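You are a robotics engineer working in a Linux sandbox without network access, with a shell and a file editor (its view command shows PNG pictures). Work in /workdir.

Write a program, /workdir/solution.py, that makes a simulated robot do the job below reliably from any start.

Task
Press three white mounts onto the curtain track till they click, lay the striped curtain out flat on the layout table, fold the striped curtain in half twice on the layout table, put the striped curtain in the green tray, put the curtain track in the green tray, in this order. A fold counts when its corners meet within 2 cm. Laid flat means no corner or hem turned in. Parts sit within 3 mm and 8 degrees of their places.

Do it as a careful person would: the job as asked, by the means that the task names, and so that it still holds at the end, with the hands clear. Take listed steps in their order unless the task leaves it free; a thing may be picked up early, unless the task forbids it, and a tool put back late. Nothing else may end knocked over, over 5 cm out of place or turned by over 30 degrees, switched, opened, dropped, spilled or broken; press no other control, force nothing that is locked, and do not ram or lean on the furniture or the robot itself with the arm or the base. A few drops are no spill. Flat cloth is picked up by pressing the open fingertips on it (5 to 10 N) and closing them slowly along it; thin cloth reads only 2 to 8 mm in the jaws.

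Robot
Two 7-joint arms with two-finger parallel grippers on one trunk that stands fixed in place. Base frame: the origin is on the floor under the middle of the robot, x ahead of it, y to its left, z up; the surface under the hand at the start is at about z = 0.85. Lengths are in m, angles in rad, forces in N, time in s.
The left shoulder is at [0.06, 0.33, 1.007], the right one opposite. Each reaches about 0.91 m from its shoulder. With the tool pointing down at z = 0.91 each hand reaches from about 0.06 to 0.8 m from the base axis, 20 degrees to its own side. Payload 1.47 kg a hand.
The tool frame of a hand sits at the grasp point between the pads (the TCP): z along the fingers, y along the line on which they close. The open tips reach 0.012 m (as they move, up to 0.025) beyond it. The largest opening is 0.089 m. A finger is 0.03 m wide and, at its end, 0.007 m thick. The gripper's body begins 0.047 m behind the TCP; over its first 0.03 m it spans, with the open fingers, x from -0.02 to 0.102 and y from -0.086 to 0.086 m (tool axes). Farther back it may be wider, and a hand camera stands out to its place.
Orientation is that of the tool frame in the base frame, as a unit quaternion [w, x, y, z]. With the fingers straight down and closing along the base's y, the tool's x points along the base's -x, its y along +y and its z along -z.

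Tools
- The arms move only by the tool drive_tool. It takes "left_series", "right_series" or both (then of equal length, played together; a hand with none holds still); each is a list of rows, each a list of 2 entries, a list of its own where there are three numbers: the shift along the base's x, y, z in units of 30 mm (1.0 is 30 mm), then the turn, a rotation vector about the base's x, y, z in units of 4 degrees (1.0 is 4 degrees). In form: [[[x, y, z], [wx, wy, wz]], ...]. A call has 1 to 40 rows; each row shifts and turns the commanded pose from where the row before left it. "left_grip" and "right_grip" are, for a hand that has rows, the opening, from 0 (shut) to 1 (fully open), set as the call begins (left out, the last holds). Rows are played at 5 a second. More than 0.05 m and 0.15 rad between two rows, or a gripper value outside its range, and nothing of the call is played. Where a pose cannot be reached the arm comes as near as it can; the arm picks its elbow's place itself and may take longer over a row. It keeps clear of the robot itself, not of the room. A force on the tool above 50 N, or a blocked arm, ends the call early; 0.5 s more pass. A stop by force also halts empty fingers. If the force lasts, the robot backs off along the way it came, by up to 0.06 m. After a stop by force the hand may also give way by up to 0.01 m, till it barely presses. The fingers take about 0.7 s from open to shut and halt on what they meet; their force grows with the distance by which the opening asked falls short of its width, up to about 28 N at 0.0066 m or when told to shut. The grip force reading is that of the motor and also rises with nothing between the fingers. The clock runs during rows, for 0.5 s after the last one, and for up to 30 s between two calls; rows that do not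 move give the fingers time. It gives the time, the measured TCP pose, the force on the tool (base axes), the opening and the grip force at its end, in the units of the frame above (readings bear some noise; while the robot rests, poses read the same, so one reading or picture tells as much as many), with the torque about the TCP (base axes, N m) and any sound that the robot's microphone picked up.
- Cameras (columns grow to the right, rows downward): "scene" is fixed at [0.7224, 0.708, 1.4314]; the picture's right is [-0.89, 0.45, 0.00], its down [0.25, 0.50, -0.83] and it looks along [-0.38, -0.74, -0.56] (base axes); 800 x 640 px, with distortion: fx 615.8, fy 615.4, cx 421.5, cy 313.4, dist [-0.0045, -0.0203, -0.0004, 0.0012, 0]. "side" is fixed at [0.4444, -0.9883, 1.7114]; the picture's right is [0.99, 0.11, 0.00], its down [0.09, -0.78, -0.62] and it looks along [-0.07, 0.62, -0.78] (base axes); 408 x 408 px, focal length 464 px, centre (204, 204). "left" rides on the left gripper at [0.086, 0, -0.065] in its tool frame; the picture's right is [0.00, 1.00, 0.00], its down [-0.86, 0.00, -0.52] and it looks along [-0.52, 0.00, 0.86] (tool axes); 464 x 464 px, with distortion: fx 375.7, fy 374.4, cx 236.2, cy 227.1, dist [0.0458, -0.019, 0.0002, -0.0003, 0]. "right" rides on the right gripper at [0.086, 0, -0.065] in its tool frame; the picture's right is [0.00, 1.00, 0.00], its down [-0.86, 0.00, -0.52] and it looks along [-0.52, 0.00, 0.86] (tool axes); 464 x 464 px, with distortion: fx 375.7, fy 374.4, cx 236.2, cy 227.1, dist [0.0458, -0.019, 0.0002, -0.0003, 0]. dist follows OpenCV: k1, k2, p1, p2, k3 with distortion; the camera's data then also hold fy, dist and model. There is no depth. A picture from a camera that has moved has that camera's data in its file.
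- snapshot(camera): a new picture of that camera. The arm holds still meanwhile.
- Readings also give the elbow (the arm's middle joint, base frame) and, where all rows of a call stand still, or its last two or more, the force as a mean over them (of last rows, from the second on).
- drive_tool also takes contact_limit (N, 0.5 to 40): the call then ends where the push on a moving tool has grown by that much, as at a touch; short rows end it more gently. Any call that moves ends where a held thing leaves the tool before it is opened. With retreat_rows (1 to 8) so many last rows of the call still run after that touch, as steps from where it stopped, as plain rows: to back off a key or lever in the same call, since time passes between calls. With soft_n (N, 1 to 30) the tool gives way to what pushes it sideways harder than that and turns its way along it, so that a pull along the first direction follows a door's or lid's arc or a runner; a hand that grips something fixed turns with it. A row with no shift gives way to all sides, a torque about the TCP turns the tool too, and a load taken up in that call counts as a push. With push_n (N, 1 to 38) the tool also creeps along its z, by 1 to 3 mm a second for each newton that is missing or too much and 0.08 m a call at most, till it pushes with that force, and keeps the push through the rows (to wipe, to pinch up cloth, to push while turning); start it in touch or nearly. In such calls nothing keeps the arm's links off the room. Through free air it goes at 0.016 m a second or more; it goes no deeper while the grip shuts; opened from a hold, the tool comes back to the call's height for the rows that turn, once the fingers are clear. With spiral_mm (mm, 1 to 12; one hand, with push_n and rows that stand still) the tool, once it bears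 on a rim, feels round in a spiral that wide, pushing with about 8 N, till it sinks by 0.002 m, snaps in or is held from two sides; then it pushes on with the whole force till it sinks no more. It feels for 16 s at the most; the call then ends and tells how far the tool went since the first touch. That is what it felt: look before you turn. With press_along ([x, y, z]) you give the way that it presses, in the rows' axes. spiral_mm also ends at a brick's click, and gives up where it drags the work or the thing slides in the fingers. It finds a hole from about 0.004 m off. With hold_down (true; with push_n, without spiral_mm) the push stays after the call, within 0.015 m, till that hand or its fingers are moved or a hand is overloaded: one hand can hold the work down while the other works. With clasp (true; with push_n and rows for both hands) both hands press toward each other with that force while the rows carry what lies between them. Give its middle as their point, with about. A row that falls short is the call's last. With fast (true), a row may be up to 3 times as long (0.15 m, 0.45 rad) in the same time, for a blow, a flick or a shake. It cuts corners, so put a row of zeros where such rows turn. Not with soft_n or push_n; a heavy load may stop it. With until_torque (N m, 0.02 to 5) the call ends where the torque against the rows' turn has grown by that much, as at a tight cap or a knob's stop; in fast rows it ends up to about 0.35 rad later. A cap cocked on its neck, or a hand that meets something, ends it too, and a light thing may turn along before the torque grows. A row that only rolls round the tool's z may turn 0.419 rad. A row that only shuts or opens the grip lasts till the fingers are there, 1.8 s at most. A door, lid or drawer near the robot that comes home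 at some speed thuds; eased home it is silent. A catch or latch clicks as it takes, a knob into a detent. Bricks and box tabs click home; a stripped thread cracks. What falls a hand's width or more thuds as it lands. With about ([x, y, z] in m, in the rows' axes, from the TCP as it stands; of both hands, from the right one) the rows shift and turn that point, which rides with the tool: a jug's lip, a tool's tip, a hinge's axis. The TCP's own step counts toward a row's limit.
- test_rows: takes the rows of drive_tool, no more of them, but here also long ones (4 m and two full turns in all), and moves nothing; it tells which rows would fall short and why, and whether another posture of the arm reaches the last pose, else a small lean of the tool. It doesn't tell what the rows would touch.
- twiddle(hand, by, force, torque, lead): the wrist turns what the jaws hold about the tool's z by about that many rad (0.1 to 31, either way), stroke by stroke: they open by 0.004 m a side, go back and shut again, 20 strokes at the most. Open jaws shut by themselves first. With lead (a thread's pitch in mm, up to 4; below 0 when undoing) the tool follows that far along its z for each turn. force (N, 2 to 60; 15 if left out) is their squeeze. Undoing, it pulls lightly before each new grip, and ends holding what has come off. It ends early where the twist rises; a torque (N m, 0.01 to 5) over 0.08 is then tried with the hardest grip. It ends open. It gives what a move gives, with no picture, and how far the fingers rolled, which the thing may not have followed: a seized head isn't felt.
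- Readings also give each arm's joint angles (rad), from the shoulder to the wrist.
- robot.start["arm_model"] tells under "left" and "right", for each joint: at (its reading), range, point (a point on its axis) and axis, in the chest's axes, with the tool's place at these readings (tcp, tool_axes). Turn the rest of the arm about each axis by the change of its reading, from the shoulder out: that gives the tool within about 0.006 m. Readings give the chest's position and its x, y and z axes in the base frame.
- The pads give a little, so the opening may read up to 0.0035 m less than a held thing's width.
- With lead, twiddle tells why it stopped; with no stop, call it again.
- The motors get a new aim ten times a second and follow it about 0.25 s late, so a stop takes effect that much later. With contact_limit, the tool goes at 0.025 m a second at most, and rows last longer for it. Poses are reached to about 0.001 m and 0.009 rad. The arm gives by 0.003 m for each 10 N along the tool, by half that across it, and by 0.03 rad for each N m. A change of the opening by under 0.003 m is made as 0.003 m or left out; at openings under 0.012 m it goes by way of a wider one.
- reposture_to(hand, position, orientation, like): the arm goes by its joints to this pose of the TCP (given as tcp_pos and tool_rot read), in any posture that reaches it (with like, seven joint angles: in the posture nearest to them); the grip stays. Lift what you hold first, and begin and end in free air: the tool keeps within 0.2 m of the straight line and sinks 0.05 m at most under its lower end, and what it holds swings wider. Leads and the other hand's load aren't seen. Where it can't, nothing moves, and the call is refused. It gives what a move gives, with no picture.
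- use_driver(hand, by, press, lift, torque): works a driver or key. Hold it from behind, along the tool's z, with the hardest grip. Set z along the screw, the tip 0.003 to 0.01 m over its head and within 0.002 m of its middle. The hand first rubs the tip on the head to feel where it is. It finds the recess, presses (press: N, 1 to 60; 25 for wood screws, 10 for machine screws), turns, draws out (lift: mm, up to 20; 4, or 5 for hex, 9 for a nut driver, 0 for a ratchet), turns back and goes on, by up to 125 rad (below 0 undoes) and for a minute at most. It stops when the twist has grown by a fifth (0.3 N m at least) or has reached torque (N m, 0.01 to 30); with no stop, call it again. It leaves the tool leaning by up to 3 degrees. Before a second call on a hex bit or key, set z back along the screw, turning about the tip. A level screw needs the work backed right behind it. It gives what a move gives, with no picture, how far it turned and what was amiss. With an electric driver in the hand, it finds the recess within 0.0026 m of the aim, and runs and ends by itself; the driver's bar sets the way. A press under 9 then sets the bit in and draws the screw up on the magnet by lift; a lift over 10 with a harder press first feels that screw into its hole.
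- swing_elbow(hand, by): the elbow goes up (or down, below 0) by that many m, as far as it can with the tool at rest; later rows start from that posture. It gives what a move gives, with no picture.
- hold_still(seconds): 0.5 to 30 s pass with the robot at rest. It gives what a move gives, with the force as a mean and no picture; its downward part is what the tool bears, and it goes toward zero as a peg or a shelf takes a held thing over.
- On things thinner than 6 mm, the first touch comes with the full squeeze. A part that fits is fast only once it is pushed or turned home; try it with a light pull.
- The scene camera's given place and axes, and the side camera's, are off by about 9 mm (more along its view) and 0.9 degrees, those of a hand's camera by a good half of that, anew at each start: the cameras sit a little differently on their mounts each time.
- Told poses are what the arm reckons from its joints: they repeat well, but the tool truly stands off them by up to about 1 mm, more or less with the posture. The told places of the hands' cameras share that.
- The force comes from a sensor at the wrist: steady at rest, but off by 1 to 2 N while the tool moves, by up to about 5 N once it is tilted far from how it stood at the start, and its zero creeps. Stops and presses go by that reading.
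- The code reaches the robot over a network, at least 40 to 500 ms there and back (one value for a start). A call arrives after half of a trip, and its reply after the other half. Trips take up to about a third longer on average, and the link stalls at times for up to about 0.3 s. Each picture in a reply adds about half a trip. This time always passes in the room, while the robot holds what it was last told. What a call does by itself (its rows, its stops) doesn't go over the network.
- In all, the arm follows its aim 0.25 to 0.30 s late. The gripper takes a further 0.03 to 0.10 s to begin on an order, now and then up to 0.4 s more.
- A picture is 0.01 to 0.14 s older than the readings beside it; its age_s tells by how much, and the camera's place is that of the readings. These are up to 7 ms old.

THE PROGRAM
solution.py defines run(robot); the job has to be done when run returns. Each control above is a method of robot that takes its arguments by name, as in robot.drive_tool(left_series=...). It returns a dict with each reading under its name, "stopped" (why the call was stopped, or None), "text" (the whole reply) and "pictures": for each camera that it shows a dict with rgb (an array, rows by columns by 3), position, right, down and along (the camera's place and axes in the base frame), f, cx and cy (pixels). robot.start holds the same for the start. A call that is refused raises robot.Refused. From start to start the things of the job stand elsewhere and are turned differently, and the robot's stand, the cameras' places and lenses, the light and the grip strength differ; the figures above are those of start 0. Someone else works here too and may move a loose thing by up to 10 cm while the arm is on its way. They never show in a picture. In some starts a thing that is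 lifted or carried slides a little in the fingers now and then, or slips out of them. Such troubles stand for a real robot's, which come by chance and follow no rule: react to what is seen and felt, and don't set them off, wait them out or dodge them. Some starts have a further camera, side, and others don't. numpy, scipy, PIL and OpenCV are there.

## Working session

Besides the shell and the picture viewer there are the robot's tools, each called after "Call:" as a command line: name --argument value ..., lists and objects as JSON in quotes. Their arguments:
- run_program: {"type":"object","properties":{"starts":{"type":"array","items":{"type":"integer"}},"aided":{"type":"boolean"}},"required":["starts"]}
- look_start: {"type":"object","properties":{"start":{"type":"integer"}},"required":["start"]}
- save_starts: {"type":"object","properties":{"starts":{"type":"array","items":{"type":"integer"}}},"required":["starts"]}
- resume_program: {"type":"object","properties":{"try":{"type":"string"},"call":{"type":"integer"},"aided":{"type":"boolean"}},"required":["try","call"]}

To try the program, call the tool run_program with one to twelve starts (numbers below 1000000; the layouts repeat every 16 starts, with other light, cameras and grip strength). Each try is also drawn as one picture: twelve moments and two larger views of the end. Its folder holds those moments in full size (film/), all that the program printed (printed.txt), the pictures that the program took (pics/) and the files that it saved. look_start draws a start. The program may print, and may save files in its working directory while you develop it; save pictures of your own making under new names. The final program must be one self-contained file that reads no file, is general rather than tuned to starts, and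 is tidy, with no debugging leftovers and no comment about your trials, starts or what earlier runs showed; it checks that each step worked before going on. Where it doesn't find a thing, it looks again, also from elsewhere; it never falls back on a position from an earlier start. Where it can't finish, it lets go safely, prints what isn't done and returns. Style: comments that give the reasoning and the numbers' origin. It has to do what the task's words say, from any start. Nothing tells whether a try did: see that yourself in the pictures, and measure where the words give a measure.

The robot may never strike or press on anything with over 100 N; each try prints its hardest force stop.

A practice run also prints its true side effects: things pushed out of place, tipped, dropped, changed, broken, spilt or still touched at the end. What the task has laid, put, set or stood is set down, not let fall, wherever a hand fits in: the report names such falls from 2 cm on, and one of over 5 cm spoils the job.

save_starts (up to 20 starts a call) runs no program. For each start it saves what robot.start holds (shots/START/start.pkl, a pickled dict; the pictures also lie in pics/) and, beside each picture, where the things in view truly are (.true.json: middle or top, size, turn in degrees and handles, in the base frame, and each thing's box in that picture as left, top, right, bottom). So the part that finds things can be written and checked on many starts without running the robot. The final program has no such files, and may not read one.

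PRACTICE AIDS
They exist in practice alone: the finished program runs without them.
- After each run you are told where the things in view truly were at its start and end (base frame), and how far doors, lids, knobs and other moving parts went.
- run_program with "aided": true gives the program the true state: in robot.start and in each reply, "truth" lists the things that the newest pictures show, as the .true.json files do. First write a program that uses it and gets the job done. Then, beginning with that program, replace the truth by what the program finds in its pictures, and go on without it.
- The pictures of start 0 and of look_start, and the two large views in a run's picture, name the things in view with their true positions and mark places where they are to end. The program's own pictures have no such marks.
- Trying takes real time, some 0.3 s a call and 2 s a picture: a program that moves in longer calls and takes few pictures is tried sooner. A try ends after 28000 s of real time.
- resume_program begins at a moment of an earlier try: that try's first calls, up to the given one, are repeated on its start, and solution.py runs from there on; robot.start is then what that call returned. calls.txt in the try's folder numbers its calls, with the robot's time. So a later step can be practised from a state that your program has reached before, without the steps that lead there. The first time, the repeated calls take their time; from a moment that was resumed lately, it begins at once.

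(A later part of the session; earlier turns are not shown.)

```bash
cd /workdir/dev; python3 ls.py 076_start58 -c 60 110 | cut -c1-260; ls ../runs/076_start58/pics | tail -20; ls ../runs/076_start58
```

```text
62 VAR .04 .144 .046 .058
62 > lay_flat
72 < cloth flaw inf rag .062 box [[.513 .087] [.596 .21] [.384 .431] [.316 .315]] corners [([.312 .272] 0 0 ([.336 .244] 0 0 ([.565 .131] 1 0 ([.376 .417] 0 0 ([.315 .326] 0 0]
72 > drag
72 > pinch
76 < pinch False
81 < cloth flaw .195 rag .057 box [[.507 .092] [.598 .201] [.396 .421] [.305 .328]] corners [([.318 .27] 0 0 ([.338 .245] 0 0 ([.566 .131] 1 0 ([.379 .414] 0 0 ([.316 .356] 0 0]
81 > drag
81 > pinch
85 < pinch False
95 < cloth flaw inf rag .031 box [[.513 .087] [.595 .216] [.417 .419] [.295 .314]] corners [([.323 .273] 0 0 ([.566 .131] 1 0 ([.528 .341] 1 0 ([.387 .41] 0 0 ([.323 .352] 0 0]
95 > drag
95 > pinch
99 < pinch False
104 < cloth flaw .176 rag .031 box [[.507 .089] [.597 .209] [.422 .417] [.298 .316]] corners [([.328 .271] 0 0 ([.567 .131] 1 0 ([.53 .337] 1 0 ([.39 .409] 0 0 ([.326 .351] 0 0]
104 > drag
104 > pinch
108 < pinch False
132_left.json
132_left.png
142_left.json
142_left.png
152_left.json
152_left.png
162_left.json
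162_left.png
172_left.json
172_left.png
182_left.json
182_left.png
192_left.json
192_left.png
202_left.json
202_left.png
212_left.json
212_left.png
222_left.json
222_left.png
calls.txt
film
film.png
log.txt
pics
printed.txt
solution.py
state.pkl
```

```bash
cd /workdir; cat prog/10_base.py prog/20_pictures.py
```

```text
"""Fit three mounts to a curtain track, lay out and fold a curtain, and put both in the tray.

All looking is done with the two hand cameras, which are first calibrated on the grain of the
table. Every step is a loop of look, act, look again, so whatever slips or is moved is simply
found anew. Sizes of things were measured in the pictures; those of the robot are from its data.
"""
import math
from dataclasses import dataclass, replace
from itertools import permutations, product

import cv2
import numpy as np
from scipy.optimize import least_squares
from scipy.spatial.transform import Rotation

PI = math.pi
HANDS = ('left', 'right')
SIDE = {'left': 1, 'right': -1}
OTHER = {'left': 'right', 'right': 'left'}
SHOULDER = {'left': np.array([0.06, 0.33, 1.007]), 'right': np.array([0.06, -0.33, 1.007])}
OPEN = 0.089                        # widest opening of the jaws
TIP = 0.025                         # fingertips beyond the TCP with the jaws nearly shut
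FINGER = 0.03                       # width of a finger
TABLE = 0.85

MOUNT_HEIGHT, MOUNT_HEAD, MOUNT_NECK = 0.022, 0.026, 0.017
ON_SIDE = 1.27                      # tilt of a mount that rests on the rims of head and foot
TRACK_LENGTH, TRACK_WIDTH, TRACK_TOP = 0.312, 0.018, TABLE + 0.012
STUD_PITCH, STUD_HEIGHT, STUD_WIDTH = 0.115, 0.008, 0.0055
CLOTH_LONG, CLOTH_SHORT = 0.40, 0.32    # the white tape runs along a long edge
STRIPE_PITCH = 0.0373                   # ten stripes, set evenly about the middle
TRAY_SIZE, TRAY_RIM, TRAY_FLOOR = (0.37, 0.28), TABLE + 0.035, TABLE + 0.004


class GiveUp(Exception):
    """A step could not be done, even after trying again."""


# ---------------------------------------------------------------------------------- geometry

def wrap(angle):
    return (angle + PI) % (2 * PI) - PI


def unit(angle):
    return np.array([math.cos(angle), math.sin(angle)])


def heading(v):
    return math.atan2(v[1], v[0])


def norm(v):
    return np.linalg.norm(v, axis=-1)


def normal(v):
    """The level vector turned a quarter turn to the left."""
    return np.array([-v[1], v[0]])


def grid(xs, ys):
    return [np.array([x, y]) for x in xs for y in ys]


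def at_height(xy, z):
    xy = np.asarray(xy, float)[..., :2]
    return np.concatenate([xy, np.full(xy.shape[:-1] + (1,), z)], -1)


@dataclass
class Pose:
    """A tool pose. At yaw 0 the fingers point down and the camera is on the robot's side; the
    tool is then tilted so that the fingers point along `lean`, whose length is the angle."""
    p: np.ndarray
    yaw: float
    lean: np.ndarray = (0.0, 0.0)

    def __post_init__(self):
        self.p, self.lean = np.array(self.p, float), np.array(self.lean, float)

    def axes(self):
        tilt = Rotation.from_rotvec([self.lean[1], -self.lean[0], 0])
        return (tilt * Rotation.from_rotvec([0, 0, self.yaw])).as_matrix() @ np.diag([-1., 1., -1.])

    def toward(self, other, t):
        return Pose(self.p + t * (other.p - self.p), self.yaw + t * (other.yaw - self.yaw),
                    self.lean + t * (other.lean - self.lean))

    def at(self, p):
        return replace(self, p=p)

    def z(self, z):
        return self.at(at_height(self.p, z))

    def shifted(self, xy):
        return self.at(self.p + at_height(xy, 0))

    def up(self, dz):
        return self.z(self.p[2] + dz)

    def drawn_back(self, distance):
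        """Moved back along the fingers."""
        return self.at(self.p - distance * self.axes()[:, 2])


def azimuth(hand, p):
    return heading(np.asarray(p)[:2] - SHOULDER[hand][:2])


def legal(hand, pose):
    """The same pose with its yaw in the one turn that the last joint allows. That turn begins
    at the arm's azimuth; crossing its end would swing the elbow down onto the table."""
    start = azimuth(hand, pose.p)
    return replace(pose, yaw=start + SIDE[hand] * ((SIDE[hand] * (pose.yaw - start)) % (2 * PI)))


def yaw_room(hand, pose):
    """How far the last joint is from its limit, in rad."""
    return abs(wrap(pose.yaw - azimuth(hand, pose.p)))


def reach_room(hand, pose):
    """Reach to spare, in m. By the arm model the wrist centre lies 0.247 behind the TCP and
    0.076 toward the shoulder, and gets at most 0.649 from the shoulder."""
    along = pose.axes()[:, 2]
    wrist = pose.p - 0.247 * along - SHOULDER[hand]
    outward = wrist - along * (wrist @ along)
    return 0.649 - norm(wrist - 0.076 * outward / norm(outward))


def pitched(point, yaw, pitch, depth):
    """The pose, tilted about the closing line, that has `point` that deep beyond the TCP."""
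    return Pose(point, yaw, pitch * unit(yaw)).drawn_back(depth)


def tilted(pose, lean):
    """The pose given that lean about its fingertips."""
    return replace(pose.drawn_back(-TIP), lean=lean).drawn_back(TIP)


def within_reach(hand, pose):
    """The pose with its fingers pointing just so far outward that the arm gets there."""
    for slant in np.arange(0, 0.6, 0.05):
        reaching = tilted(pose, slant * unit(azimuth(hand, pose.p)))
        if reach_room(hand, reaching) > 0.012:
            break
    return reaching


def feasible(hand, *poses):
    return all(reach_room(hand, p) > 0.008 and yaw_room(hand, p) > 0.45 for p in poses)


# ---------------------------------------------------------------------------------- pictures

class Picture:
    """A hand camera's picture, with its geometry and its colours relative to the table's wood.

    Colour is kept as log(R/G) and log(G/B): these hardly change in shadow, and taking off the
    wood's own values removes the camera's colour cast.
    """

    def __init__(self, data, tool, opening, error=np.zeros(6)):
        self.told = np.array(data['position'], float), np.array(
            [data['right'], data['down'], data['along']], float).T
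        self.lens = np.array([[data['f'], 0, data['cx']],
                              [0, data.get('fy', data['f']), data['cy']], [0, 0, 1]], float)
        self.dist = np.array(data.get('dist', [0] * 5), float)
        self.tool, self.opening = tool, opening
        self.correct(error)
        rgb = cv2.GaussianBlur(np.asarray(data['rgb'], np.float32), (0, 0), 0.7) + 4
        self.light = np.log(rgb.mean(2))
        red, yellow = np.log(rgb[..., 0] / rgb[..., 1]), np.log(rgb[..., 1] / rgb[..., 2])
        # Wood reads about (0.22, 0.35) and fills most of any view; home in on its own value.
        wood = np.array([0.22, 0.35])
        for spread in (0.2, 0.12, 0.08):
            near = (abs(red - wood[0]) < spread) & (abs(yellow - wood[1]) < 1.4 * spread)
            if near.any():
                wood = np.median(red[near]), np.median(yellow[near])
        self.red, self.yellow = red - np.float32(wood[0]), yellow - np.float32(wood[1])
        self.light -= np.median(self.light[near] if near.any() else self.light)

    def correct(self, error):
        """Apply the camera's mounting error: a shift and a turn in its own axes."""
        position, axes = self.told
        self.position = position + axes @ error[:3]
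        self.axes = axes @ Rotation.from_rotvec(error[3:]).as_matrix()

    def pixel(self, points):
        q = (np.asarray(points, float) - self.position) @ self.axes
        depth = np.maximum(q[..., 2], 1e-3)
        x, y = q[..., 0] / depth, q[..., 1] / depth
        k1, k2, p1, p2, k3 = self.dist
        r2 = np.minimum(x * x + y * y, 1.5)     # the lens model only holds inside the picture
        gain = 1 + r2 * (k1 + r2 * (k2 + r2 * k3))
        u = x * gain + 2 * p1 * x * y + p2 * (r2 + 2 * x * x)
        v = y * gain + p1 * (r2 + 2 * y * y) + 2 * p2 * x * y
        return np.stack([u, v], -1) * np.diag(self.lens)[:2] + self.lens[:2, 2]

    def point(self, pixels, z):
        """Where the rays of these pixels (n by 2) meet the level z."""
        flat = cv2.undistortPoints(np.asarray(pixels, float)[:, None], self.lens, self.dist)[:, 0]
        rays = at_height(flat, 1.0) @ self.axes.T
        return (self.position + rays * (z - self.position[2]) / rays[:, 2:])[:, :2]

    def clear(self):
        """1 where the view is not hidden by the hand's own fingers and their links."""
        mask = np.ones(self.light.shape, np.uint8)
        half, tip = self.opening / 2, TIP + 0.001 - 1.64 * self.opening ** 2
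        for side in (-1, 1):
            hull = [[x, side * y, z] for x in (-0.016, 0.016) for y, z in (
                (half - 0.001, tip), (half + 0.009, tip), (half - 0.001, -0.05),
                (half + 0.018, tip - 0.03), (half + 0.045, -0.05))]
            outline = self.pixel(self.tool.p + np.array(hull) @ self.tool.axes().T)
            cv2.fillConvexPoly(mask, cv2.convexHull(outline.round().astype(np.int32)), 0)
        return mask


class Plan:
    """Pictures redrawn from straight above on the level z, in a grid that is turned by `turn`
    about `origin`. Each cell comes from the picture that sees it most steeply."""

    def __init__(self, pictures, z, cell, origin, half_size, turn=0.0):
        self.cell, self.origin = cell, np.asarray(origin, float)[:2]
        self.frame = np.array([unit(turn), normal(unit(turn))])
        self.middle = np.round(np.broadcast_to(half_size, 2) / cell).astype(int)
        shape = tuple(2 * self.middle + 1)
        self.xy = self.place(np.stack(np.indices(shape), -1))
        self.light, self.red, self.yellow = np.zeros((3,) + shape, np.float32)
        best = np.full(shape, np.inf)
        for picture in pictures:
            uv = picture.pixel(at_height(self.xy, z)).astype(np.float32)
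            warp = lambda image: cv2.remap(image, uv[..., 0], uv[..., 1], cv2.INTER_LINEAR)
            off = norm(self.xy - picture.position[:2])
            use = (warp(picture.clear().astype(np.float32)) > 0.99) & (off < best)
            best[use] = off[use]
            for name in ('light', 'red', 'yellow'):
                getattr(self, name)[use] = warp(getattr(picture, name))[use]
        self.seen = np.isfinite(best)
        # White, grey and black read about (-0.17, -0.27): `pale` is 1 there and 0 on wood.
        self.pale = -(self.red + self.yellow) / 0.44
        self.wood = self.seen & (abs(self.red) < 0.11) & (abs(self.pale) < 0.55) \
            & (self.light > -1.1)
        self.grey = np.clip((self.pale - 0.3) / 0.4, 0, 1) * self.seen \
            * (self.pale < 2) * (self.red > -0.42) * (self.red < 0.05)

    def place(self, index):
        return self.origin + (np.asarray(index) - self.middle) * self.cell @ self.frame

    def index(self, xy):
        return (np.asarray(xy)[..., :2] - self.origin) @ self.frame.T / self.cell + self.middle

    def sample(self, image, xy):
        index = self.index(xy).astype(np.float32)
        rows = index.reshape(-1, index.shape[-2] if index.ndim > 1 else 1, 2)
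        values = cv2.remap(image.astype(np.float32), rows[..., 1], rows[..., 0], cv2.INTER_LINEAR)
        return values.reshape(index.shape[:-1])

    def morph(self, mask, operation, diameter):
        size = int(round(diameter / self.cell)) | 1
        disc = cv2.getStructuringElement(cv2.MORPH_ELLIPSE, (size, size))
        return cv2.morphologyEx(mask.astype(np.uint8), operation, disc) > 0

    def opened(self, mask, diameter):
        return self.morph(mask, cv2.MORPH_OPEN, diameter)

    def closed(self, mask, diameter):
        return self.morph(mask, cv2.MORPH_CLOSE, diameter)

    def distance(self, mask):
        """Distance from each cell to the mask, in m."""
        return cv2.distanceTransform((~mask).astype(np.uint8), cv2.DIST_L2, 5) * self.cell

    def blurred(self, image, sigma):
        return cv2.GaussianBlur(image.astype(np.float32), (0, 0), sigma / self.cell)


def peak(scores):
    """The index of the highest score, to a fraction of a cell, and that score."""
    top = np.unravel_index(scores.argmax(), scores.shape)
    index = np.array(top, float)
    for axis, i in enumerate(top):
        if 0 < i < scores.shape[axis] - 1:
            low, mid, high = (scores[top[:axis] + (i + k,) + top[axis + 1:]] for k in (-1, 0, 1))
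            index[axis] += 0.5 * (low - high) / min(low - 2 * mid + high, -1e-9)
    return index, scores[top]


def largest(mask):
    count, labels, stats, _ = cv2.connectedComponentsWithStats(mask.astype(np.uint8))
    return labels == 1 + np.argmax(stats[1:, cv2.CC_STAT_AREA]) if count > 1 else mask


def match_grain(pictures, search):
    """Spots of the table's grain seen in two pictures: (i, j, pixels in i, pixels in j)."""
    half, plans = 16, []       # patches of 33 mm hold a knot or two
    for picture in pictures:
        plan = Plan([picture], TABLE, 0.001, (0.52, 0.05), (0.33, 0.5))
        grain = plan.blurred(plan.light, 0.001) - plan.blurred(plan.light, 0.004)
        flat = plan.distance(plan.opened(~plan.wood, 0.005)) > 0.022
        plans.append((grain, flat))
    reach, matches = half + search, []
    inner = np.zeros_like(flat)
    inner[reach:-reach, reach:-reach] = True
    for i, (grain, flat) in enumerate(plans):
        for j, (other, other_flat) in enumerate(plans[:i]):
            spots = cv2.goodFeaturesToTrack(grain, 40, 0.01, 15, blockSize=7,
                                            mask=(flat & other_flat & inner).astype(np.uint8))
            pairs = []
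            for col, row in [] if spots is None else spots[:, 0].astype(int):
                cut = lambda image, n: image[row - n:row + n + 1, col - n:col + n + 1]
                shift, score = peak(cv2.matchTemplate(cut(other, reach), cut(grain, half),
                                                      cv2.TM_CCOEFF_NORMED))
                if score > 0.7 and abs(shift - search).max() < search:
                    pairs.append([[row, col], [row, col] + shift - search])
            if len(pairs) > 2:
                spots = at_height(plan.place(pairs), TABLE)
                matches.append((i, j, pictures[i].pixel(spots[:, 0]),
                                pictures[j].pixel(spots[:, 1])))
    return matches


def camera_errors(shots):
    """Mounting errors of the hand cameras that make all (hand, picture) agree about the table."""
    pictures = [picture for _, picture in shots]
    spread = np.tile([0.005] * 3 + [0.009] * 3, 2)      # as the robot's data give it

    def misfit(errors):
        for hand, picture in shots:
            picture.correct(errors.reshape(2, 6)[HANDS.index(hand)])
        gaps = [(pictures[i].point(a, TABLE) - pictures[j].point(b, TABLE)).ravel() / 0.0005
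                for i, j, a, b in matches]
        return np.concatenate(gaps + [errors / spread])

    errors = np.zeros(12)
    for search in (28, 5):                              # mm: first wide, then fine
        matches = match_grain(pictures, search)
        for loss in ('soft_l1', 'cauchy'):
            errors = least_squares(misfit, errors, loss=loss, x_scale=spread).x
        misfit(errors)
    return dict(zip(HANDS, errors.reshape(2, 6)))
```

```bash
cd /workdir; cat prog/40_cloth.py prog/50_arms.py prog/80_run.py
```

```text
# ---------------------------------------------------------------------------------- seeing the curtain

FOLDED_SIZE = ([0.407, 0.326], [0.33, 0.205], [0.207, 0.168])     # outlines after 0, 1 and 2 folds


def orange(plan):
    """Body and hem of the striped curtain. Glare takes the hem's (red, yellow) down to
    (0.2, -0.07); the red swatch reads (0.6, -0.17)."""
    return plan.opened((plan.red > 0.16) & (plan.yellow > 0.4 * plan.red - 0.22), 0.003)


def line_through(points):
    middle = points.mean(0)
    direction = np.linalg.svd(points - middle, full_matrices=False)[2][0]
    return middle, direction * np.sign(direction @ (points[-1] - points[0]) + 1e-12)


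def crossing(a, b):
    """Where two lines (point, direction) meet."""
    return a[0] + a[1] * ((b[0] - a[0]) @ normal(b[1])) / (a[1] @ normal(b[1]) + 1e-12)


@dataclass
class Corner:
    """A corner of the curtain, with the directions in which its two edges leave it."""
    xy: np.ndarray
    edges: list
    number: int             # of its point on the outline
    taped: bool
    clear: bool             # square, with hem or tape on both edges; else it may be turned in


class Cloth:
    """The striped curtain from above: orange with cream stripes, a white tape along one edge
    and a dark hem along the other three. An edge that shows neither is a fold."""

    def __init__(self, pictures, near, table):
        self.plan = plan = Plan(pictures, TABLE + 0.002, 0.001, near, (0.42, 0.5))
        # Closing by 20 mm bridges the cream stripes, by 45 mm the tape as well.
        core = largest(plan.closed(orange(plan), 0.02))
        self.found = core.sum() * plan.cell ** 2 > 0.004
        if not self.found:
            return
        close_by = plan.distance(core) < 0.035
        coloured = orange(plan) & close_by
        white = (plan.pale > 0.5) & (plan.grey > 0) & (plan.light > -0.6) & close_by \
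            & (plan.closed(coloured, 0.045) | ~table.marked(plan.xy))
        self.tape = plan.opened(plan.closed(white, 0.003), 0.014)   # too wide for a stripe
        # From body to hem the hue, (G - B) / (R - B), drops by 0.09 and the light by 0.3.
        red, blue = np.exp(plan.red + 0.17), np.exp(-plan.yellow - 0.27)
        self.shade = ((1 - blue) / np.maximum(red - blue, 1e-3) / 0.09 + plan.light / 0.3) / 2
        self.coloured = coloured
        # A 3 mm strip of the body shows outside the tape, whose corners the opening has rounded.
        fringe = (plan.distance(self.tape) < 0.006) & (white | (plan.red > 0.08))
        body = largest(plan.closed(core | coloured | self.tape | fringe, 0.016))
        # Tape that lies on paint leaves a notch.
        body |= plan.closed(body, 0.09) & (plan.distance((plan.pale > 0.5) & table.marked(plan.xy)) < 0.006)
        border = max(cv2.findContours(body.astype(np.uint8), cv2.RETR_EXTERNAL,
                                      cv2.CHAIN_APPROX_NONE)[0], key=len)
        self.body = cv2.fillPoly(np.zeros(body.shape, np.uint8), [border], 1) > 0
        self.tape &= self.body
        self.centre = plan.xy[self.body].mean(0)
        self.whole = plan.distance(~plan.seen)[self.body].min() > 0.003
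        # The outline in steps of 1 mm, running anticlockwise.
        points = plan.place(border[:, 0, ::-1])
        if cv2.contourArea(points.astype(np.float32), oriented=True) < 0:
            points = points[::-1]
        run = np.cumsum(norm(points - np.roll(points, 1, 0)))
        self.outline = np.stack([np.interp(np.arange(0, run[-1], 0.001), run, c) for c in points.T], -1)
        # Where the tape lies on paint, white on white, the outline is a guess.
        self.sure = plan.sample(plan.distance(plan.opened((plan.pale > 0.5) & table.marked(plan.xy) & ~self.body, 0.008)),
                                self.outline) > 0.006
        self.sure |= plan.sample(plan.distance(plan.opened(coloured, 0.008)), self.outline) < 0.003

    def stretch(self, start, first, last):
        """Outline points from `first` to `last` mm on from the point numbered `start`."""
        return self.outline[(start + np.linspace(first, last, abs(last - first) + 1).astype(int))
                            % len(self.outline)]

    def trim(self, start, way, inward):
        """'tape' or 'hem' if the outline shows that from this point on, else None. The hem is
        14 to 21 mm wide and the tape runs from 3 to 28 mm inside the edge."""
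        def band(image, first, last, depths):
            return self.plan.sample(image, self.stretch(start, first * way, last * way)
                                    + np.array(depths)[:, None, None] * inward)

        if band(self.tape, 10, 48, [0.013]).mean() > 0.7:
            return 'tape'
        hem, body = (32, 48, [0.005, 0.007, 0.009]), (32, 62, np.arange(0.025, 0.045, 0.002))
        plain = band(self.coloured, *body) > 0.9        # between the stripes
        if band(self.coloured, *hem).mean() > 0.7 and plain.mean() > 0.15 \
                and np.median(band(self.shade, *body)[plain]) - np.median(band(self.shade, *hem)) > 0.55:
            return 'hem'
        return None

    def corners(self):
        """The sharp bends of the outline that are, or may be, corners of the curtain."""
        ahead, behind = (np.roll(self.outline, n, 0) - self.outline for n in (-30, 30))
        angle = np.arctan2(ahead[:, 0] * behind[:, 1] - ahead[:, 1] * behind[:, 0],
                           (ahead * behind).sum(1)) % (2 * PI)
        sharpest = np.min([np.roll(angle, n) for n in range(-20, 21)], 0)
        to_tape = self.plan.distance(self.tape)
        for i in np.flatnonzero((angle == sharpest) & (angle < 2.3)):
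            lines = [line_through(self.stretch(i, 5 * way, 36 * way)) for way in (1, -1)]
            xy, edges = crossing(*lines), [line[1] for line in lines]
            trims = [self.trim(i, 1, normal(edges[0])), self.trim(i, -1, -normal(edges[1]))]
            clear = norm(xy - self.outline[i]) < 0.012 and abs(edges[0] @ edges[1]) < 0.45 \
                and None not in trims and 'hem' in trims
            if not clear:
                middle = heading(ahead[i]) + angle[i] / 2
                xy, edges = self.outline[i], [unit(middle - PI / 4), unit(middle + PI / 4)]
            yield Corner(xy, edges, i, self.plan.sample(to_tape, xy) < 0.03, clear)

    def edges(self):
        """Pairs of corners with a real edge between them, and how much that is in doubt."""
        for a, b in permutations(list(self.corners()), 2):
            gap, run = norm(b.xy - a.xy), (b.number - a.number) % len(self.outline)
            if 0.14 < gap and run < 1300 * gap + 20:
                trims = [self.trim(a.number + n, 1, normal(line_through(self.stretch(a.number + n, 20, 60))[1]))
                         for n in range(-20, run - 60, 20)]
                bent = 2 - (a.edges[0] - b.edges[1]) @ (b.xy - a.xy) / gap
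                folded = trims.count(None) / len(trims)
                if bent < 1:
                    yield a, b, bent + folded + (2 - a.clear - b.clear) * (1.5 if folded < 0.5 else 4)

    def tape_ends(self):
        """Points on the visible tape 15 mm from its two ends, the right one first."""
        points = self.plan.xy[self.tape]
        if len(points) < 200:
            return []
        middle, direction = line_through(points)
        along = (points - middle) @ direction * np.sign(direction[1] + 1e-9)
        ends = [points[abs(along - limit) < 0.03] for limit in (along.min(), along.max())]
        return [end[norm(end - np.median(end, axis=0)).argmin()] for end in ends]

    def quadrangle(self):
        """The corners, anticlockwise, of four straight sides fitted to the outline, and the
        outline's largest distance from those sides."""
        outline = self.outline[self.sure]
        box = cv2.boxPoints(cv2.minAreaRect(outline.astype(np.float32))).astype(float)
        box = box[np.argsort([heading(c - box.mean(0)) for c in box])]
        for _ in range(2):
            sides = [(a, (b - a) / norm(b - a)) for a, b in zip(box, np.roll(box, -1, 0))]
            off = np.array([abs((outline - a) @ normal(d)) for a, d in sides])
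            own = [outline[off.argmin(0) == k] for k in range(4)]
            if min(map(len, own)) < 20:
                return box, np.inf
            lines = [line_through(points) for points in own]
            box = np.array([crossing(lines[k - 1], lines[k]) for k in range(4)])
        return box, off.min(0).max()

    def flaw(self, folds=0):
        """How far, in m, the outline is from that of the curtain lying flat, folded that often.
        A corner that is turned in by 2 cm leaves the outline 1 cm inside the straight sides."""
        box, ragged = self.quadrangle()
        sides = norm(np.roll(box, -1, 0) - box)
        size = np.roll(FOLDED_SIZE[folds] * 2, int(sides[1] + sides[3] > sides[0] + sides[2]))
        skew = abs(norm(box[0] - box[2]) - norm(box[1] - box[3])) / 2
        return max(abs(sides - size).max(), skew, 1.5 * ragged) if self.whole else np.inf

    def between_stripes(self, xy, long):
        """The point nearest to xy, in the direction `long`, that is midway between two stripes."""
        along = np.arange(-1.5, 1.5, 0.02) * STRIPE_PITCH
        cream = self.plan.sample(self.plan.blurred(self.plan.pale, 0.003), xy + along[:, None] * long)
        return xy + np.angle(-cream @ np.exp(2j * PI * along / STRIPE_PITCH)) / (2 * PI) * STRIPE_PITCH * long

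    def spread(self):
        """The share of the curtain's area that its outline covers."""
        return self.body.sum() * self.plan.cell ** 2 / (CLOTH_LONG * CLOTH_SHORT)


class Table:
    """What lies on the table that is no part of the job, from a view of all of it."""

    def __init__(self, pictures):
        self.plan = plan = Plan(pictures, TABLE, 0.002, (0.5, 0), (0.42, 0.8))
        curtain = plan.distance(largest(plan.closed(orange(plan), 0.02)))
        other = plan.seen & ~plan.wood & (curtain > 0.035)
        # The paint spots are flat and at most 5 cm across, so they are in nobody's way.
        things = plan.opened(other & (plan.grey < 0.1), 0.012) | plan.opened(other, 0.06)
        self.marks = plan.distance(plan.seen & (plan.pale > 0.4) & (curtain > 0.035)) < 0.004
        self.clearance = plan.distance(things)
        self.to_curtain = curtain
        wood = plan.xy[plan.opened(plan.wood, 0.02) & (abs(plan.xy[..., 1]) < 0.3)]
        self.edge = np.percentile(wood[:, 0], 0.5)      # x of the table's near edge

    def marked(self, xy):
        return self.plan.sample(self.marks, xy) > 0.5

    def room(self, xy):
        """The least distance of these points from other things and from the table's edge."""
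        return min(self.plan.sample(self.clearance, xy).min(), np.min(xy[..., 0]) - self.edge)


# ---------------------------------------------------------------------------------- moving

PARK = {hand: Pose([0.33, 0.45 * SIDE[hand], 1.1], PI) for hand in HANDS}
CLEAR = 0.965       # TCP height at which the fingertips pass over the heaped curtain (7 cm high)


def overhead(xy, z):
    """The pose whose camera, set at 0.54 rad to the fingers, looks straight down on xy."""
    return Pose([xy[0] - 0.04, xy[1], z], PI, (0.54, 0))


def drawn_in(hand, pose):
    """The pose brought nearer the shoulder if it is at the end of the reach, where an arm stalls."""
    return pose.shifted(min(reach_room(hand, pose) - 0.04, 0) * unit(azimuth(hand, pose.p)))


class Arms:
    """The robot, moved by poses instead of rows, with calibrated pictures."""

    def __init__(self, robot):
        self.robot, self.readings = robot, robot.start
        self.errors = {hand: np.zeros(6) for hand in HANDS}
        self.clicks = 0         # mounts heard to snap on, less those heard to pop off

    def call(self, control, **arguments):
        """Work a control; returns why it was stopped, or None."""
        reply = getattr(self.robot, control)(**arguments)
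        for line in reply['text'].splitlines():
            if 'heard:' in line:
                self.clicks += line.count('snap') - line.count('pop')
        self.readings = {**self.readings, **reply}
        return reply['stopped']

    def pose(self, hand):
        p = self.readings[f'{hand}_tcp_pos']
        axes = Rotation.from_quat(np.roll(self.readings[f'{hand}_tool_rot'], -1)).as_matrix()
        slant = max(norm(axes[:2, 2]), 1e-9)
        lean = axes[:2, 2] / slant * math.atan2(slant, -axes[2, 2])
        yaw = -heading((Pose(p, 0, lean).axes().T @ axes)[:, 0])
        # The last joint tells in which turn the yaw lies.
        rough = azimuth(hand, p) + SIDE[hand] * (self.readings[f'{hand}_joint angles'][6] + PI)
        return Pose(p, rough + wrap(yaw - rough), lean)

    def width(self, hand):
        return self.readings[f'{hand}_grip_width']

    def force(self, hand):
        return np.array(self.readings[f'{hand}_contact_force'])

    def holds(self, hand, least, most):
        return least < self.width(hand) < most and self.readings[f'{hand}_grip_force'] > 12

    def look(self, hand):
        self.call('snapshot', camera=hand)
        return Picture(self.readings['pictures'][hand], self.pose(hand), self.width(hand),
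                       self.errors[hand])

    def move(self, paths, opening=None, step=0.04, turn=0.13, rest=0, **options):
        """Lead one or both hands through their poses, in rows of at most `step` and `turn`,
        and add `rest` rows that stand still. Returns why it was stopped, or None."""
        legs = {hand: [self.pose(hand)] + (path if isinstance(path, list) else [path])
                for hand, path in paths.items()}
        rows = {hand: [] for hand in paths}
        for stage in zip(*(zip(poses, poses[1:]) for poses in legs.values())):
            count = math.ceil(max(max(norm(b.p - a.p) / step, 1e-6,
                                      math.hypot(b.yaw - a.yaw, norm(b.lean - a.lean)) / turn)
                                  for a, b in stage))
            for hand, (a, b) in zip(legs, stage):
                poses = [a.toward(b, i / count) for i in range(count + 1)]
                for old, new in zip(poses, poses[1:]):
                    spin = Rotation.from_matrix(new.axes() @ old.axes().T).as_rotvec(degrees=True)
                    rows[hand].append([((new.p - old.p) / 0.03).tolist(), (spin / 4).tolist()])
        for hand in rows:
            rows[hand] += [[[0, 0, 0], [0, 0, 0]]] * rest
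            if opening is not None:
                options[f'{hand}_grip'] = (opening[hand] if isinstance(opening, dict) else opening) / OPEN
        for first in range(0, len(rows[hand]), 40):
            series = {f'{hand}_series': rows[hand][first:first + 40] for hand in rows}
            stopped = self.call('drive_tool', **series, **options)
            if stopped:
                return stopped
        return None

    def stay(self, hands, opening=None, rest=1, **options):
        """Work the jaws or press without moving."""
        return self.move({hand: [] for hand in hands}, opening, rest=rest, **options)

    def arrived(self, goals, within):
        return all(norm(self.pose(hand).p - goal.p) < within
                   and abs(wrap(self.pose(hand).yaw - goal.yaw)) < 0.1 for hand, goal in goals.items())

    def settle(self, goals, within):
        """Move to the goals and take out what the arms fall short by."""
        for _ in range(3):
            if self.arrived(goals, within):
                break
            self.move(goals, rest=1)
        return self.arrived(goals, within)

    def rise(self, z=CLEAR):
        low = {hand: self.pose(hand).z(z) for hand in HANDS if self.pose(hand).p[2] < z - 0.005}
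        if low:
            self.move(low)

    def travel(self, goals, opening=OPEN):
        """Take empty hands up, across and down to their goals; a hand without one makes room."""
        ends = {hand: legal(hand, goals.get(hand, PARK[hand])) for hand in HANDS}
        self.rise()
        paths = {}
        for hand, end in ends.items():
            end = end.z(max(end.p[2], CLEAR))
            paths[hand] = [drawn_in(hand, self.pose(hand).toward(end, t)) for t in (0.2, 0.6)] + [end]
        self.move(paths, opening, step=0.07, turn=0.28, rest=1, fast=True)
        for hand in HANDS:
            self.unwind(hand, ends[hand])
        return self.settle({hand: ends[hand] for hand in goals}, 0.004)

    def unwind(self, hand, pose):
        """Bring the elbow back above the line from shoulder to wrist. Left to itself it drifts
        round the shoulder, till it hangs low over the table or the first joint is at its limit."""
        if abs(self.readings[f'{hand}_joint angles'][2]) < 1.1:
            return
        # On the way the tool may sink by 0.05 m.
        here, pose = self.pose(hand), pose.z(max(pose.p[2], CLEAR + 0.04))
        if here.p[2] < CLEAR + 0.035:
            self.move({hand: here.z(pose.p[2])})
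        turn = azimuth(hand, pose.p)
        try:
            self.call('reposture_to', hand=hand, position=pose.p.tolist(),
                      orientation=np.roll(Rotation.from_matrix(pose.axes()).as_quat(), 1).tolist(),
                      like=[-SIDE[hand] * turn, 0, 0, 1.8, 0, 1.2, SIDE[hand] * (pose.yaw - turn) - PI])
        except self.robot.Refused:
            self.call('swing_elbow', hand=hand, by=0.15)

    def withdraw(self):
        """Set down whatever a hand still holds, and take both hands out of the way."""
        for hand in HANDS:
            if self.holds(hand, 0.0007, OPEN):
                self.move({hand: self.pose(hand).z(TABLE + TIP)}, contact_limit=4)
                self.stay([hand], self.width(hand) + 0.02)
        self.travel({})

    def calibrate(self):
        """Look at the bare middle of the table from several sides and heights."""
        shots = [(hand, self.look(hand)) for hand in HANDS]
        for view in (lambda side: Pose([0.5, 0.16 * side, 0.99], 0.0),
                     lambda side: Pose([0.52, 0.16 * side, 0.99], PI),
                     lambda side: overhead((0.52, 0.2 * side), 1.25)):
            self.travel({hand: view(SIDE[hand]) for hand in HANDS})
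            shots += [(hand, self.look(hand)) for hand in HANDS]
        self.errors = camera_errors(shots)

    def survey(self, attempt=0):
        """Three pictures that cover the table; each attempt takes them from other places."""
        x, y = [(0.5, 0.0), (0.58, 0.06), (0.44, -0.06)][attempt % 3]
        left, middle, right = (overhead((x, y + aside), 1.26) for aside in (0.32, 0, -0.32))
        self.travel({'left': left, 'right': middle})
        pictures = [self.look(hand) for hand in HANDS]
        self.travel({'left': left, 'right': right})
        return pictures + [self.look('right')]


# ---------------------------------------------------------------------------------- the job

def steps(arms):
    """Do the job, yielding after each of STEPS."""
    arms.calibrate()
    track = TrackWork(arms)
    track.fit_mounts()
    yield
    curtain = CurtainWork(arms, track.park_track())
    packet = curtain.fold_twice()
    yield
    curtain.stow(packet)
    yield
    track.into_tray(curtain.tray())
    yield


STEPS = ('pressing the mounts on', 'laying out and folding the curtain',
         'putting the curtain in the tray', 'putting the track in the tray')


def run(robot):
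    arms, done = Arms(robot), 0
    try:
        for _ in steps(arms):
            done += 1
        print('Done.')
    except (GiveUp, robot.Refused) as trouble:
        print(f'Not done: {STEPS[done]} ({trouble})', *STEPS[done + 1:], sep='; ')
    arms.withdraw()
```

```bash
cd /workdir; cat prog/30_parts.py
```

```text
# ---------------------------------------------------------------------------------- finding parts

def ring(centre, radius, count=16):
    angles = np.arange(count) * 2 * PI / count
    return centre + radius * np.stack([np.cos(angles), np.sin(angles)], -1)


def dark_dots(plan, least):
    """Centres of the small dark spots on a grey or white ground, the darkest first."""
    dots = plan.blurred(plan.light, 0.005) - plan.blurred(plan.light, 0.0015)
    dots[plan.blurred(plan.grey, 0.005) < 0.65] = 0
    tops = np.argwhere((dots > least) & (dots == cv2.dilate(dots, np.ones((7, 7))))
                       & (plan.distance(~plan.seen) > 0.004))
    found = []
    for row, col in sorted(tops, key=lambda top: -dots[tuple(top)]):
        if row > 0 and col > 0:
            found.append(plan.place(peak(dots[row - 1:row + 2, col - 1:col + 2])[0]
                                    + (row - 1, col - 1)))
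    return found


def find_mounts(pictures, near, span, floor=TABLE):
    """Mounts that stand upright on `floor`: an evenly white disc with a dark dot in its middle.

    The dashes on the curtains' tape are oblong and paler (0.5 under their ground at most, the
    dots 0.6 and more), and the paint spots on the table have no dot. A quarter of the disc may
    be hidden, as under the edge of the curtain.
    """
    plan = Plan(pictures, floor + MOUNT_HEIGHT, 0.001, near, span)
    found = []
    for dot in dark_dots(plan, 0.1):
        face = np.median(plan.sample(plan.light, ring(dot, 0.006)))
        depth = face - plan.sample(plan.light, dot)
        rim = ring(dot, 0.01)
        even = (plan.sample(plan.grey, rim) > 0.6) & (abs(plan.sample(plan.light, rim) - face) < 0.15)
        oblong = np.ptp(plan.sample(plan.light, ring(dot, 0.003))) > 0.35 * depth
        if depth > 0.5 and not oblong and even.mean() > 0.65:
            found.append(dot)
    return found


def has_mount(pictures, stud):
    """Whether a mount sits on this stud: its dot is 0.65 and more darker than all that is round
    it, a bare stud 0.5 at most. Of several views the steepest counts."""
    plan = Plan(pictures, TRACK_TOP + MOUNT_HEIGHT, 0.001, stud, 0.02)
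    dots = plan.blurred(plan.light, 0.004) - plan.blurred(plan.light, 0.001)
    dot = plan.place(peak(dots * (norm(plan.xy - stud) < 0.005))[0])
    depth = np.percentile(plan.sample(plan.light, ring(dot, 0.006)), 20) - plan.sample(plan.light, dot)
    return depth > 0.55 and plan.sample(plan.grey, ring(dot, 0.01)).mean() > 0.75


@dataclass
class Track:
    centre: np.ndarray
    angle: float

    def along(self, distance):
        return self.centre + np.multiply.outer(distance, unit(self.angle))

    def stud(self, number):
        """Studs are numbered -1, 0 and 1."""
        return self.along(number * STUD_PITCH)

    def distance(self, xy):
        """How far points are from the track's middle line."""
        along = np.clip((xy - self.centre) @ unit(self.angle), -TRACK_LENGTH / 2, TRACK_LENGTH / 2)
        return norm(xy - self.along(along))

    def outline(self):
        return self.along(np.linspace(-0.5, 0.5, 27) * TRACK_LENGTH)


def find_track(pictures, near, span):
    """The track: a grey bar with bare wood along both sides, which the curtains' tape lacks."""
    plan = Plan(pictures, TRACK_TOP, 0.003, near, span)
    offsets = (np.stack(np.indices((105, 105)), -1) - 52) * plan.cell
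    best = (0, None)
    for angle in np.arange(0, PI, PI / 60):
        inside = abs(offsets @ unit(angle)) < 0.47 * TRACK_LENGTH
        across = offsets @ normal(unit(angle))
        mean = lambda image, kernel: cv2.filter2D(image.astype(np.float32), -1, kernel / kernel.sum(),
                                                  borderType=cv2.BORDER_CONSTANT)
        sides = [mean(plan.wood, inside & (abs(across - v) < 0.003)) for v in (-0.02, 0.02)]
        index, score = peak(mean(plan.grey, inside & (abs(across) < 0.005))
                            + 0.4 * np.minimum(*sides))
        if score > best[0]:
            best = score, Track(plan.place(index), angle)
    return refine_track(pictures, best[1], 0.05) if best[0] > 0.8 else None


def refine_track(pictures, guess, slack):
    """Fit the track's long edges and the inner edges of its black end caps, starting from a
    guess that may be `slack` off lengthwise. None if it is not there; one end in view is enough."""
    track = fit_track_edges(pictures, guess, 0.45 * TRACK_LENGTH)
    if track is None:
        return None
    plan = Plan(pictures, TRACK_TOP, 0.0005, track.centre, (0.18 + slack, 0.005), track.angle)
    seen = plan.seen.all(1)
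    light = np.where(seen, plan.light.mean(1), np.nan)
    spots = plan.middle[0] + np.arange(-slack, slack, plan.cell) / plan.cell
    read = lambda u: np.interp(spots + u / plan.cell, np.arange(len(light)), light)
    cap = TRACK_LENGTH / 2 - 0.006          # the caps are 6 mm long
    step = sum(np.nan_to_num(read(end * (cap - 0.002)) - read(end * (cap + 0.002)))
               * np.nan_to_num(read(end * (cap + 0.003)) < -0.35) for end in (-1, 1))
    index, contrast = peak(step)
    return Track(track.along(index[0] * plan.cell - slack), track.angle) if contrast > 0.3 else None


def fit_track_edges(pictures, guess, half_length):
    """Shift and turn a stretch of track across its length so that its top face fits."""
    plan = Plan(pictures, TRACK_TOP, 0.0005, guess.centre, (half_length, 0.03), guess.angle)
    grey, light = plan.blurred(plan.grey, 0.0005), plan.blurred(plan.light, 0.0005)
    cells = lambda v: int(round(v / plan.cell))
    read = lambda image, v: np.roll(image, -cells(v), 1)
    edge, fit = TRACK_WIDTH / 2, 0
    for side in (-1, 1):
        inner, outer = side * (edge - 0.001), side * (edge + 0.001)
        # The side face that shows in slanted views may be grey too, but it is darker.
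        fit = fit + (read(grey, inner) - read(grey, outer) + 0.5 * read(grey, side * 0.005)
                     + 0.5 * np.minimum(abs(read(light, inner) - read(light, outer)), 0.6)) \
            * read(plan.distance(~plan.seen) > 0.002, outer)
    rows = np.flatnonzero(plan.seen[:, plan.middle[1]])[::4]
    if len(rows) < 20:
        return None
    u = (rows - rows.mean()) * plan.cell
    shifts, slopes = np.arange(-0.012, 0.012, plan.cell), np.arange(-0.1, 0.1, 0.002)
    cols = plan.middle[1] + (shifts[:, None, None] + slopes[:, None] * u) / plan.cell
    scores = fit[rows, np.clip(cols.round().astype(int), 0, fit.shape[1] - 1)].mean(-1)
    (shift, slope), score = peak(scores)
    if score < 1.2:
        return None
    slope = slopes[0] + slope * 0.002
    shift = shifts[0] + shift * plan.cell + slope * (plan.middle[0] - rows.mean()) * plan.cell
    return Track(guess.centre + shift * normal(unit(guess.angle)), guess.angle + slope)


def find_stud(picture, track, number):
    """A bare stud, from close by. Its top is the only thing on the middle line of the plain
    metal that has a sharp edge all the way round; shadows have a soft one on a side or two."""
    line = fit_track_edges([picture], Track(track.stud(number), track.angle), 0.03)
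    if line is None:
        return None
    plan = Plan([picture], TRACK_TOP + STUD_HEIGHT, 0.00025, line.centre, (0.012, 0.006), line.angle)
    fine = plan.blurred(plan.light, 0.00015) - plan.blurred(plan.light, 0.0007)
    slopes = np.stack(np.gradient(fine, plan.cell), -1) @ plan.frame
    edges = [np.max([abs(plan.sample(slopes @ way, plan.xy + radius * way))
                     for radius in np.linspace(0.0017, STUD_WIDTH / 2, 5)], 0) for way in ring(0, 1)]
    sharpness = plan.blurred(np.log(np.clip(edges, 10, 400)).mean(0), 0.0003)
    allowed = (line.distance(plan.xy) < 0.0016) & (norm(plan.xy - line.centre) < 0.008)
    index, score = peak(sharpness * allowed)
    return plan.place(index) if score > 4.3 else None       # studs score about 5, mounts 3.5


@dataclass(eq=False)
class Mount:
    """A loose mount: the middle of its head, and the way from its foot to its head."""
    head: np.ndarray
    axis: np.ndarray

    @staticmethod
    def resting(xy, tilt=0.0, direction=0.0):
        """Upright, on its side (tilt ON_SIDE, head toward `direction`) or on its head (PI)."""
        height = {0: MOUNT_HEIGHT - 0.004, ON_SIDE: 0.0136, PI: 0.004}[tilt]
        return Mount(at_height(xy, TABLE + height),
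                     at_height(math.sin(tilt) * unit(direction), math.cos(tilt)))

    def upright(self):
        return self.axis[2] > 0.9

    def on_side(self):
        return abs(self.axis[2]) < 0.9

    def grasp(self, yaw, pitch, shift=0.0):
        """A pose round the head, with the fingertips' lowest corner just above the table. A
        toppled mount is held by the very tips, to leave room for tilting them the other way."""
        room = self.head[2] - TABLE - (0.003 if self.upright() else 0.002) - FINGER / 2 * abs(math.sin(pitch))
        beyond = min(room / math.cos(pitch), 0.014 if self.upright() else 0.006)
        return pitched(self.head + at_height(shift * unit(yaw), 0), yaw, pitch, TIP - beyond)

    def discs(self):
        """The rims of the head (8 mm high) and of the neck, as points."""
        side = np.cross(self.axis, [0.6, 0.8, 0])
        rim = ring(0, 1) @ np.array([side, np.cross(self.axis, side)]) / norm(side)
        return [np.concatenate([self.head + along * self.axis + width / 2 * rim for along in ends])
                for width, ends in ((MOUNT_HEAD, (0.004, -0.004)), (MOUNT_NECK, (0, -0.018)))]


def inspect_mount(picture, near, misleading):
    """A score (1 at best) and the mount whose outline best fits the white near a spot.
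    `misleading(ground, xy)` tells where other white things lie, by the points at which a line
    of sight meets the table and the level of the track."""
    plan = Plan([picture], TRACK_TOP, 0.0005, near, 0.045)
    eye = picture.position
    ground = eye[:2] + (plan.xy - eye[:2]) * (eye[2] - TABLE) / (eye[2] - TRACK_TOP)
    white = ((2 * plan.grey - 1) * plan.seen).astype(np.float32)
    white[orange(plan) | ((white > 0) & misleading(ground, plan.xy))] = 0
    dots = dark_dots(Plan([picture], TABLE + MOUNT_HEIGHT, 0.001, near, 0.025), 0.25)
    fits = []
    for lie in [(0, 0), (PI, 0)] + [(ON_SIDE, angle) for angle in np.arange(36) * PI / 18]:
        shape = np.zeros(white.shape, np.uint8)
        for points in Mount.resting(near, *lie).discs():
            cells = plan.index(picture.point(picture.pixel(points), TRACK_TOP))[:, ::-1]
            cv2.fillConvexPoly(shape, cv2.convexHull(cells.round().astype(np.int32)), 1)
        kernel = 2.0 * shape - (plan.distance(shape > 0) < 0.004)
        scores = cv2.filter2D(white, -1, kernel / abs(kernel).sum(), borderType=cv2.BORDER_CONSTANT)
        index, score = peak(scores * (norm(plan.xy - near[:2]) < 0.02))
        fits.append((score, Mount.resting(plan.place(index), *lie)))
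        if lie[0] == 0:     # a dot speaks for an upright mount, the more so where much is hidden
            fits += [(0.26 + 0.75 * plan.sample(scores, dot), Mount.resting(dot)) for dot in dots]
    return max(fits, key=lambda fit: fit[0])


def find_held_mount(picture, below_tcp, within):
    """The dot of the mount in the jaws, in the tool's axes, taken to be that far under the TCP."""
    tool = picture.tool
    plan = Plan([picture], tool.p[2] - below_tcp, 0.0005, tool.p, 0.022)
    dots = plan.blurred(plan.light, 0.004) - plan.blurred(plan.light, 0.0012)
    dots[(plan.distance(~plan.seen) < 0.006) | (norm(plan.xy - tool.p[:2]) > within)] = 0
    index, contrast = peak(dots)
    return at_height(plan.place(index) - tool.p[:2], 0) @ tool.axes() if contrast > 0.15 else None


def green(plan):
    return plan.opened((plan.red < -0.45) & (plan.yellow > -0.1), 0.01)


@dataclass
class Tray:
    centre: np.ndarray
    angle: float        # of its long side, which points away from the robot

    def across(self, distance):
        """A point that far to the left of the middle."""
        return self.centre + distance * normal(unit(self.angle))

    def holds(self, points):
        local = (points - self.centre) @ np.array([unit(self.angle), normal(unit(self.angle))]).T
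        return (abs(local) < np.array(TRAY_SIZE) / 2 - 0.006).all()


def find_tray(pictures, near):
    """The green tray, if it is wholly in view."""
    plan = Plan(pictures, TRAY_RIM, 0.002, near, 0.36)
    cells = np.argwhere(largest(green(plan)))
    if len(cells) < 100:
        return None
    corners = plan.place(cv2.boxPoints(cv2.minAreaRect(cells.astype(np.float32))))
    long, short = sorted(np.diff(corners[:3], axis=0), key=norm, reverse=True)
    if abs(np.array([norm(long), norm(short)]) - TRAY_SIZE).max() > 0.025:
        return None
    return Tray(corners.mean(0), heading(long * np.sign(long[0])))
```

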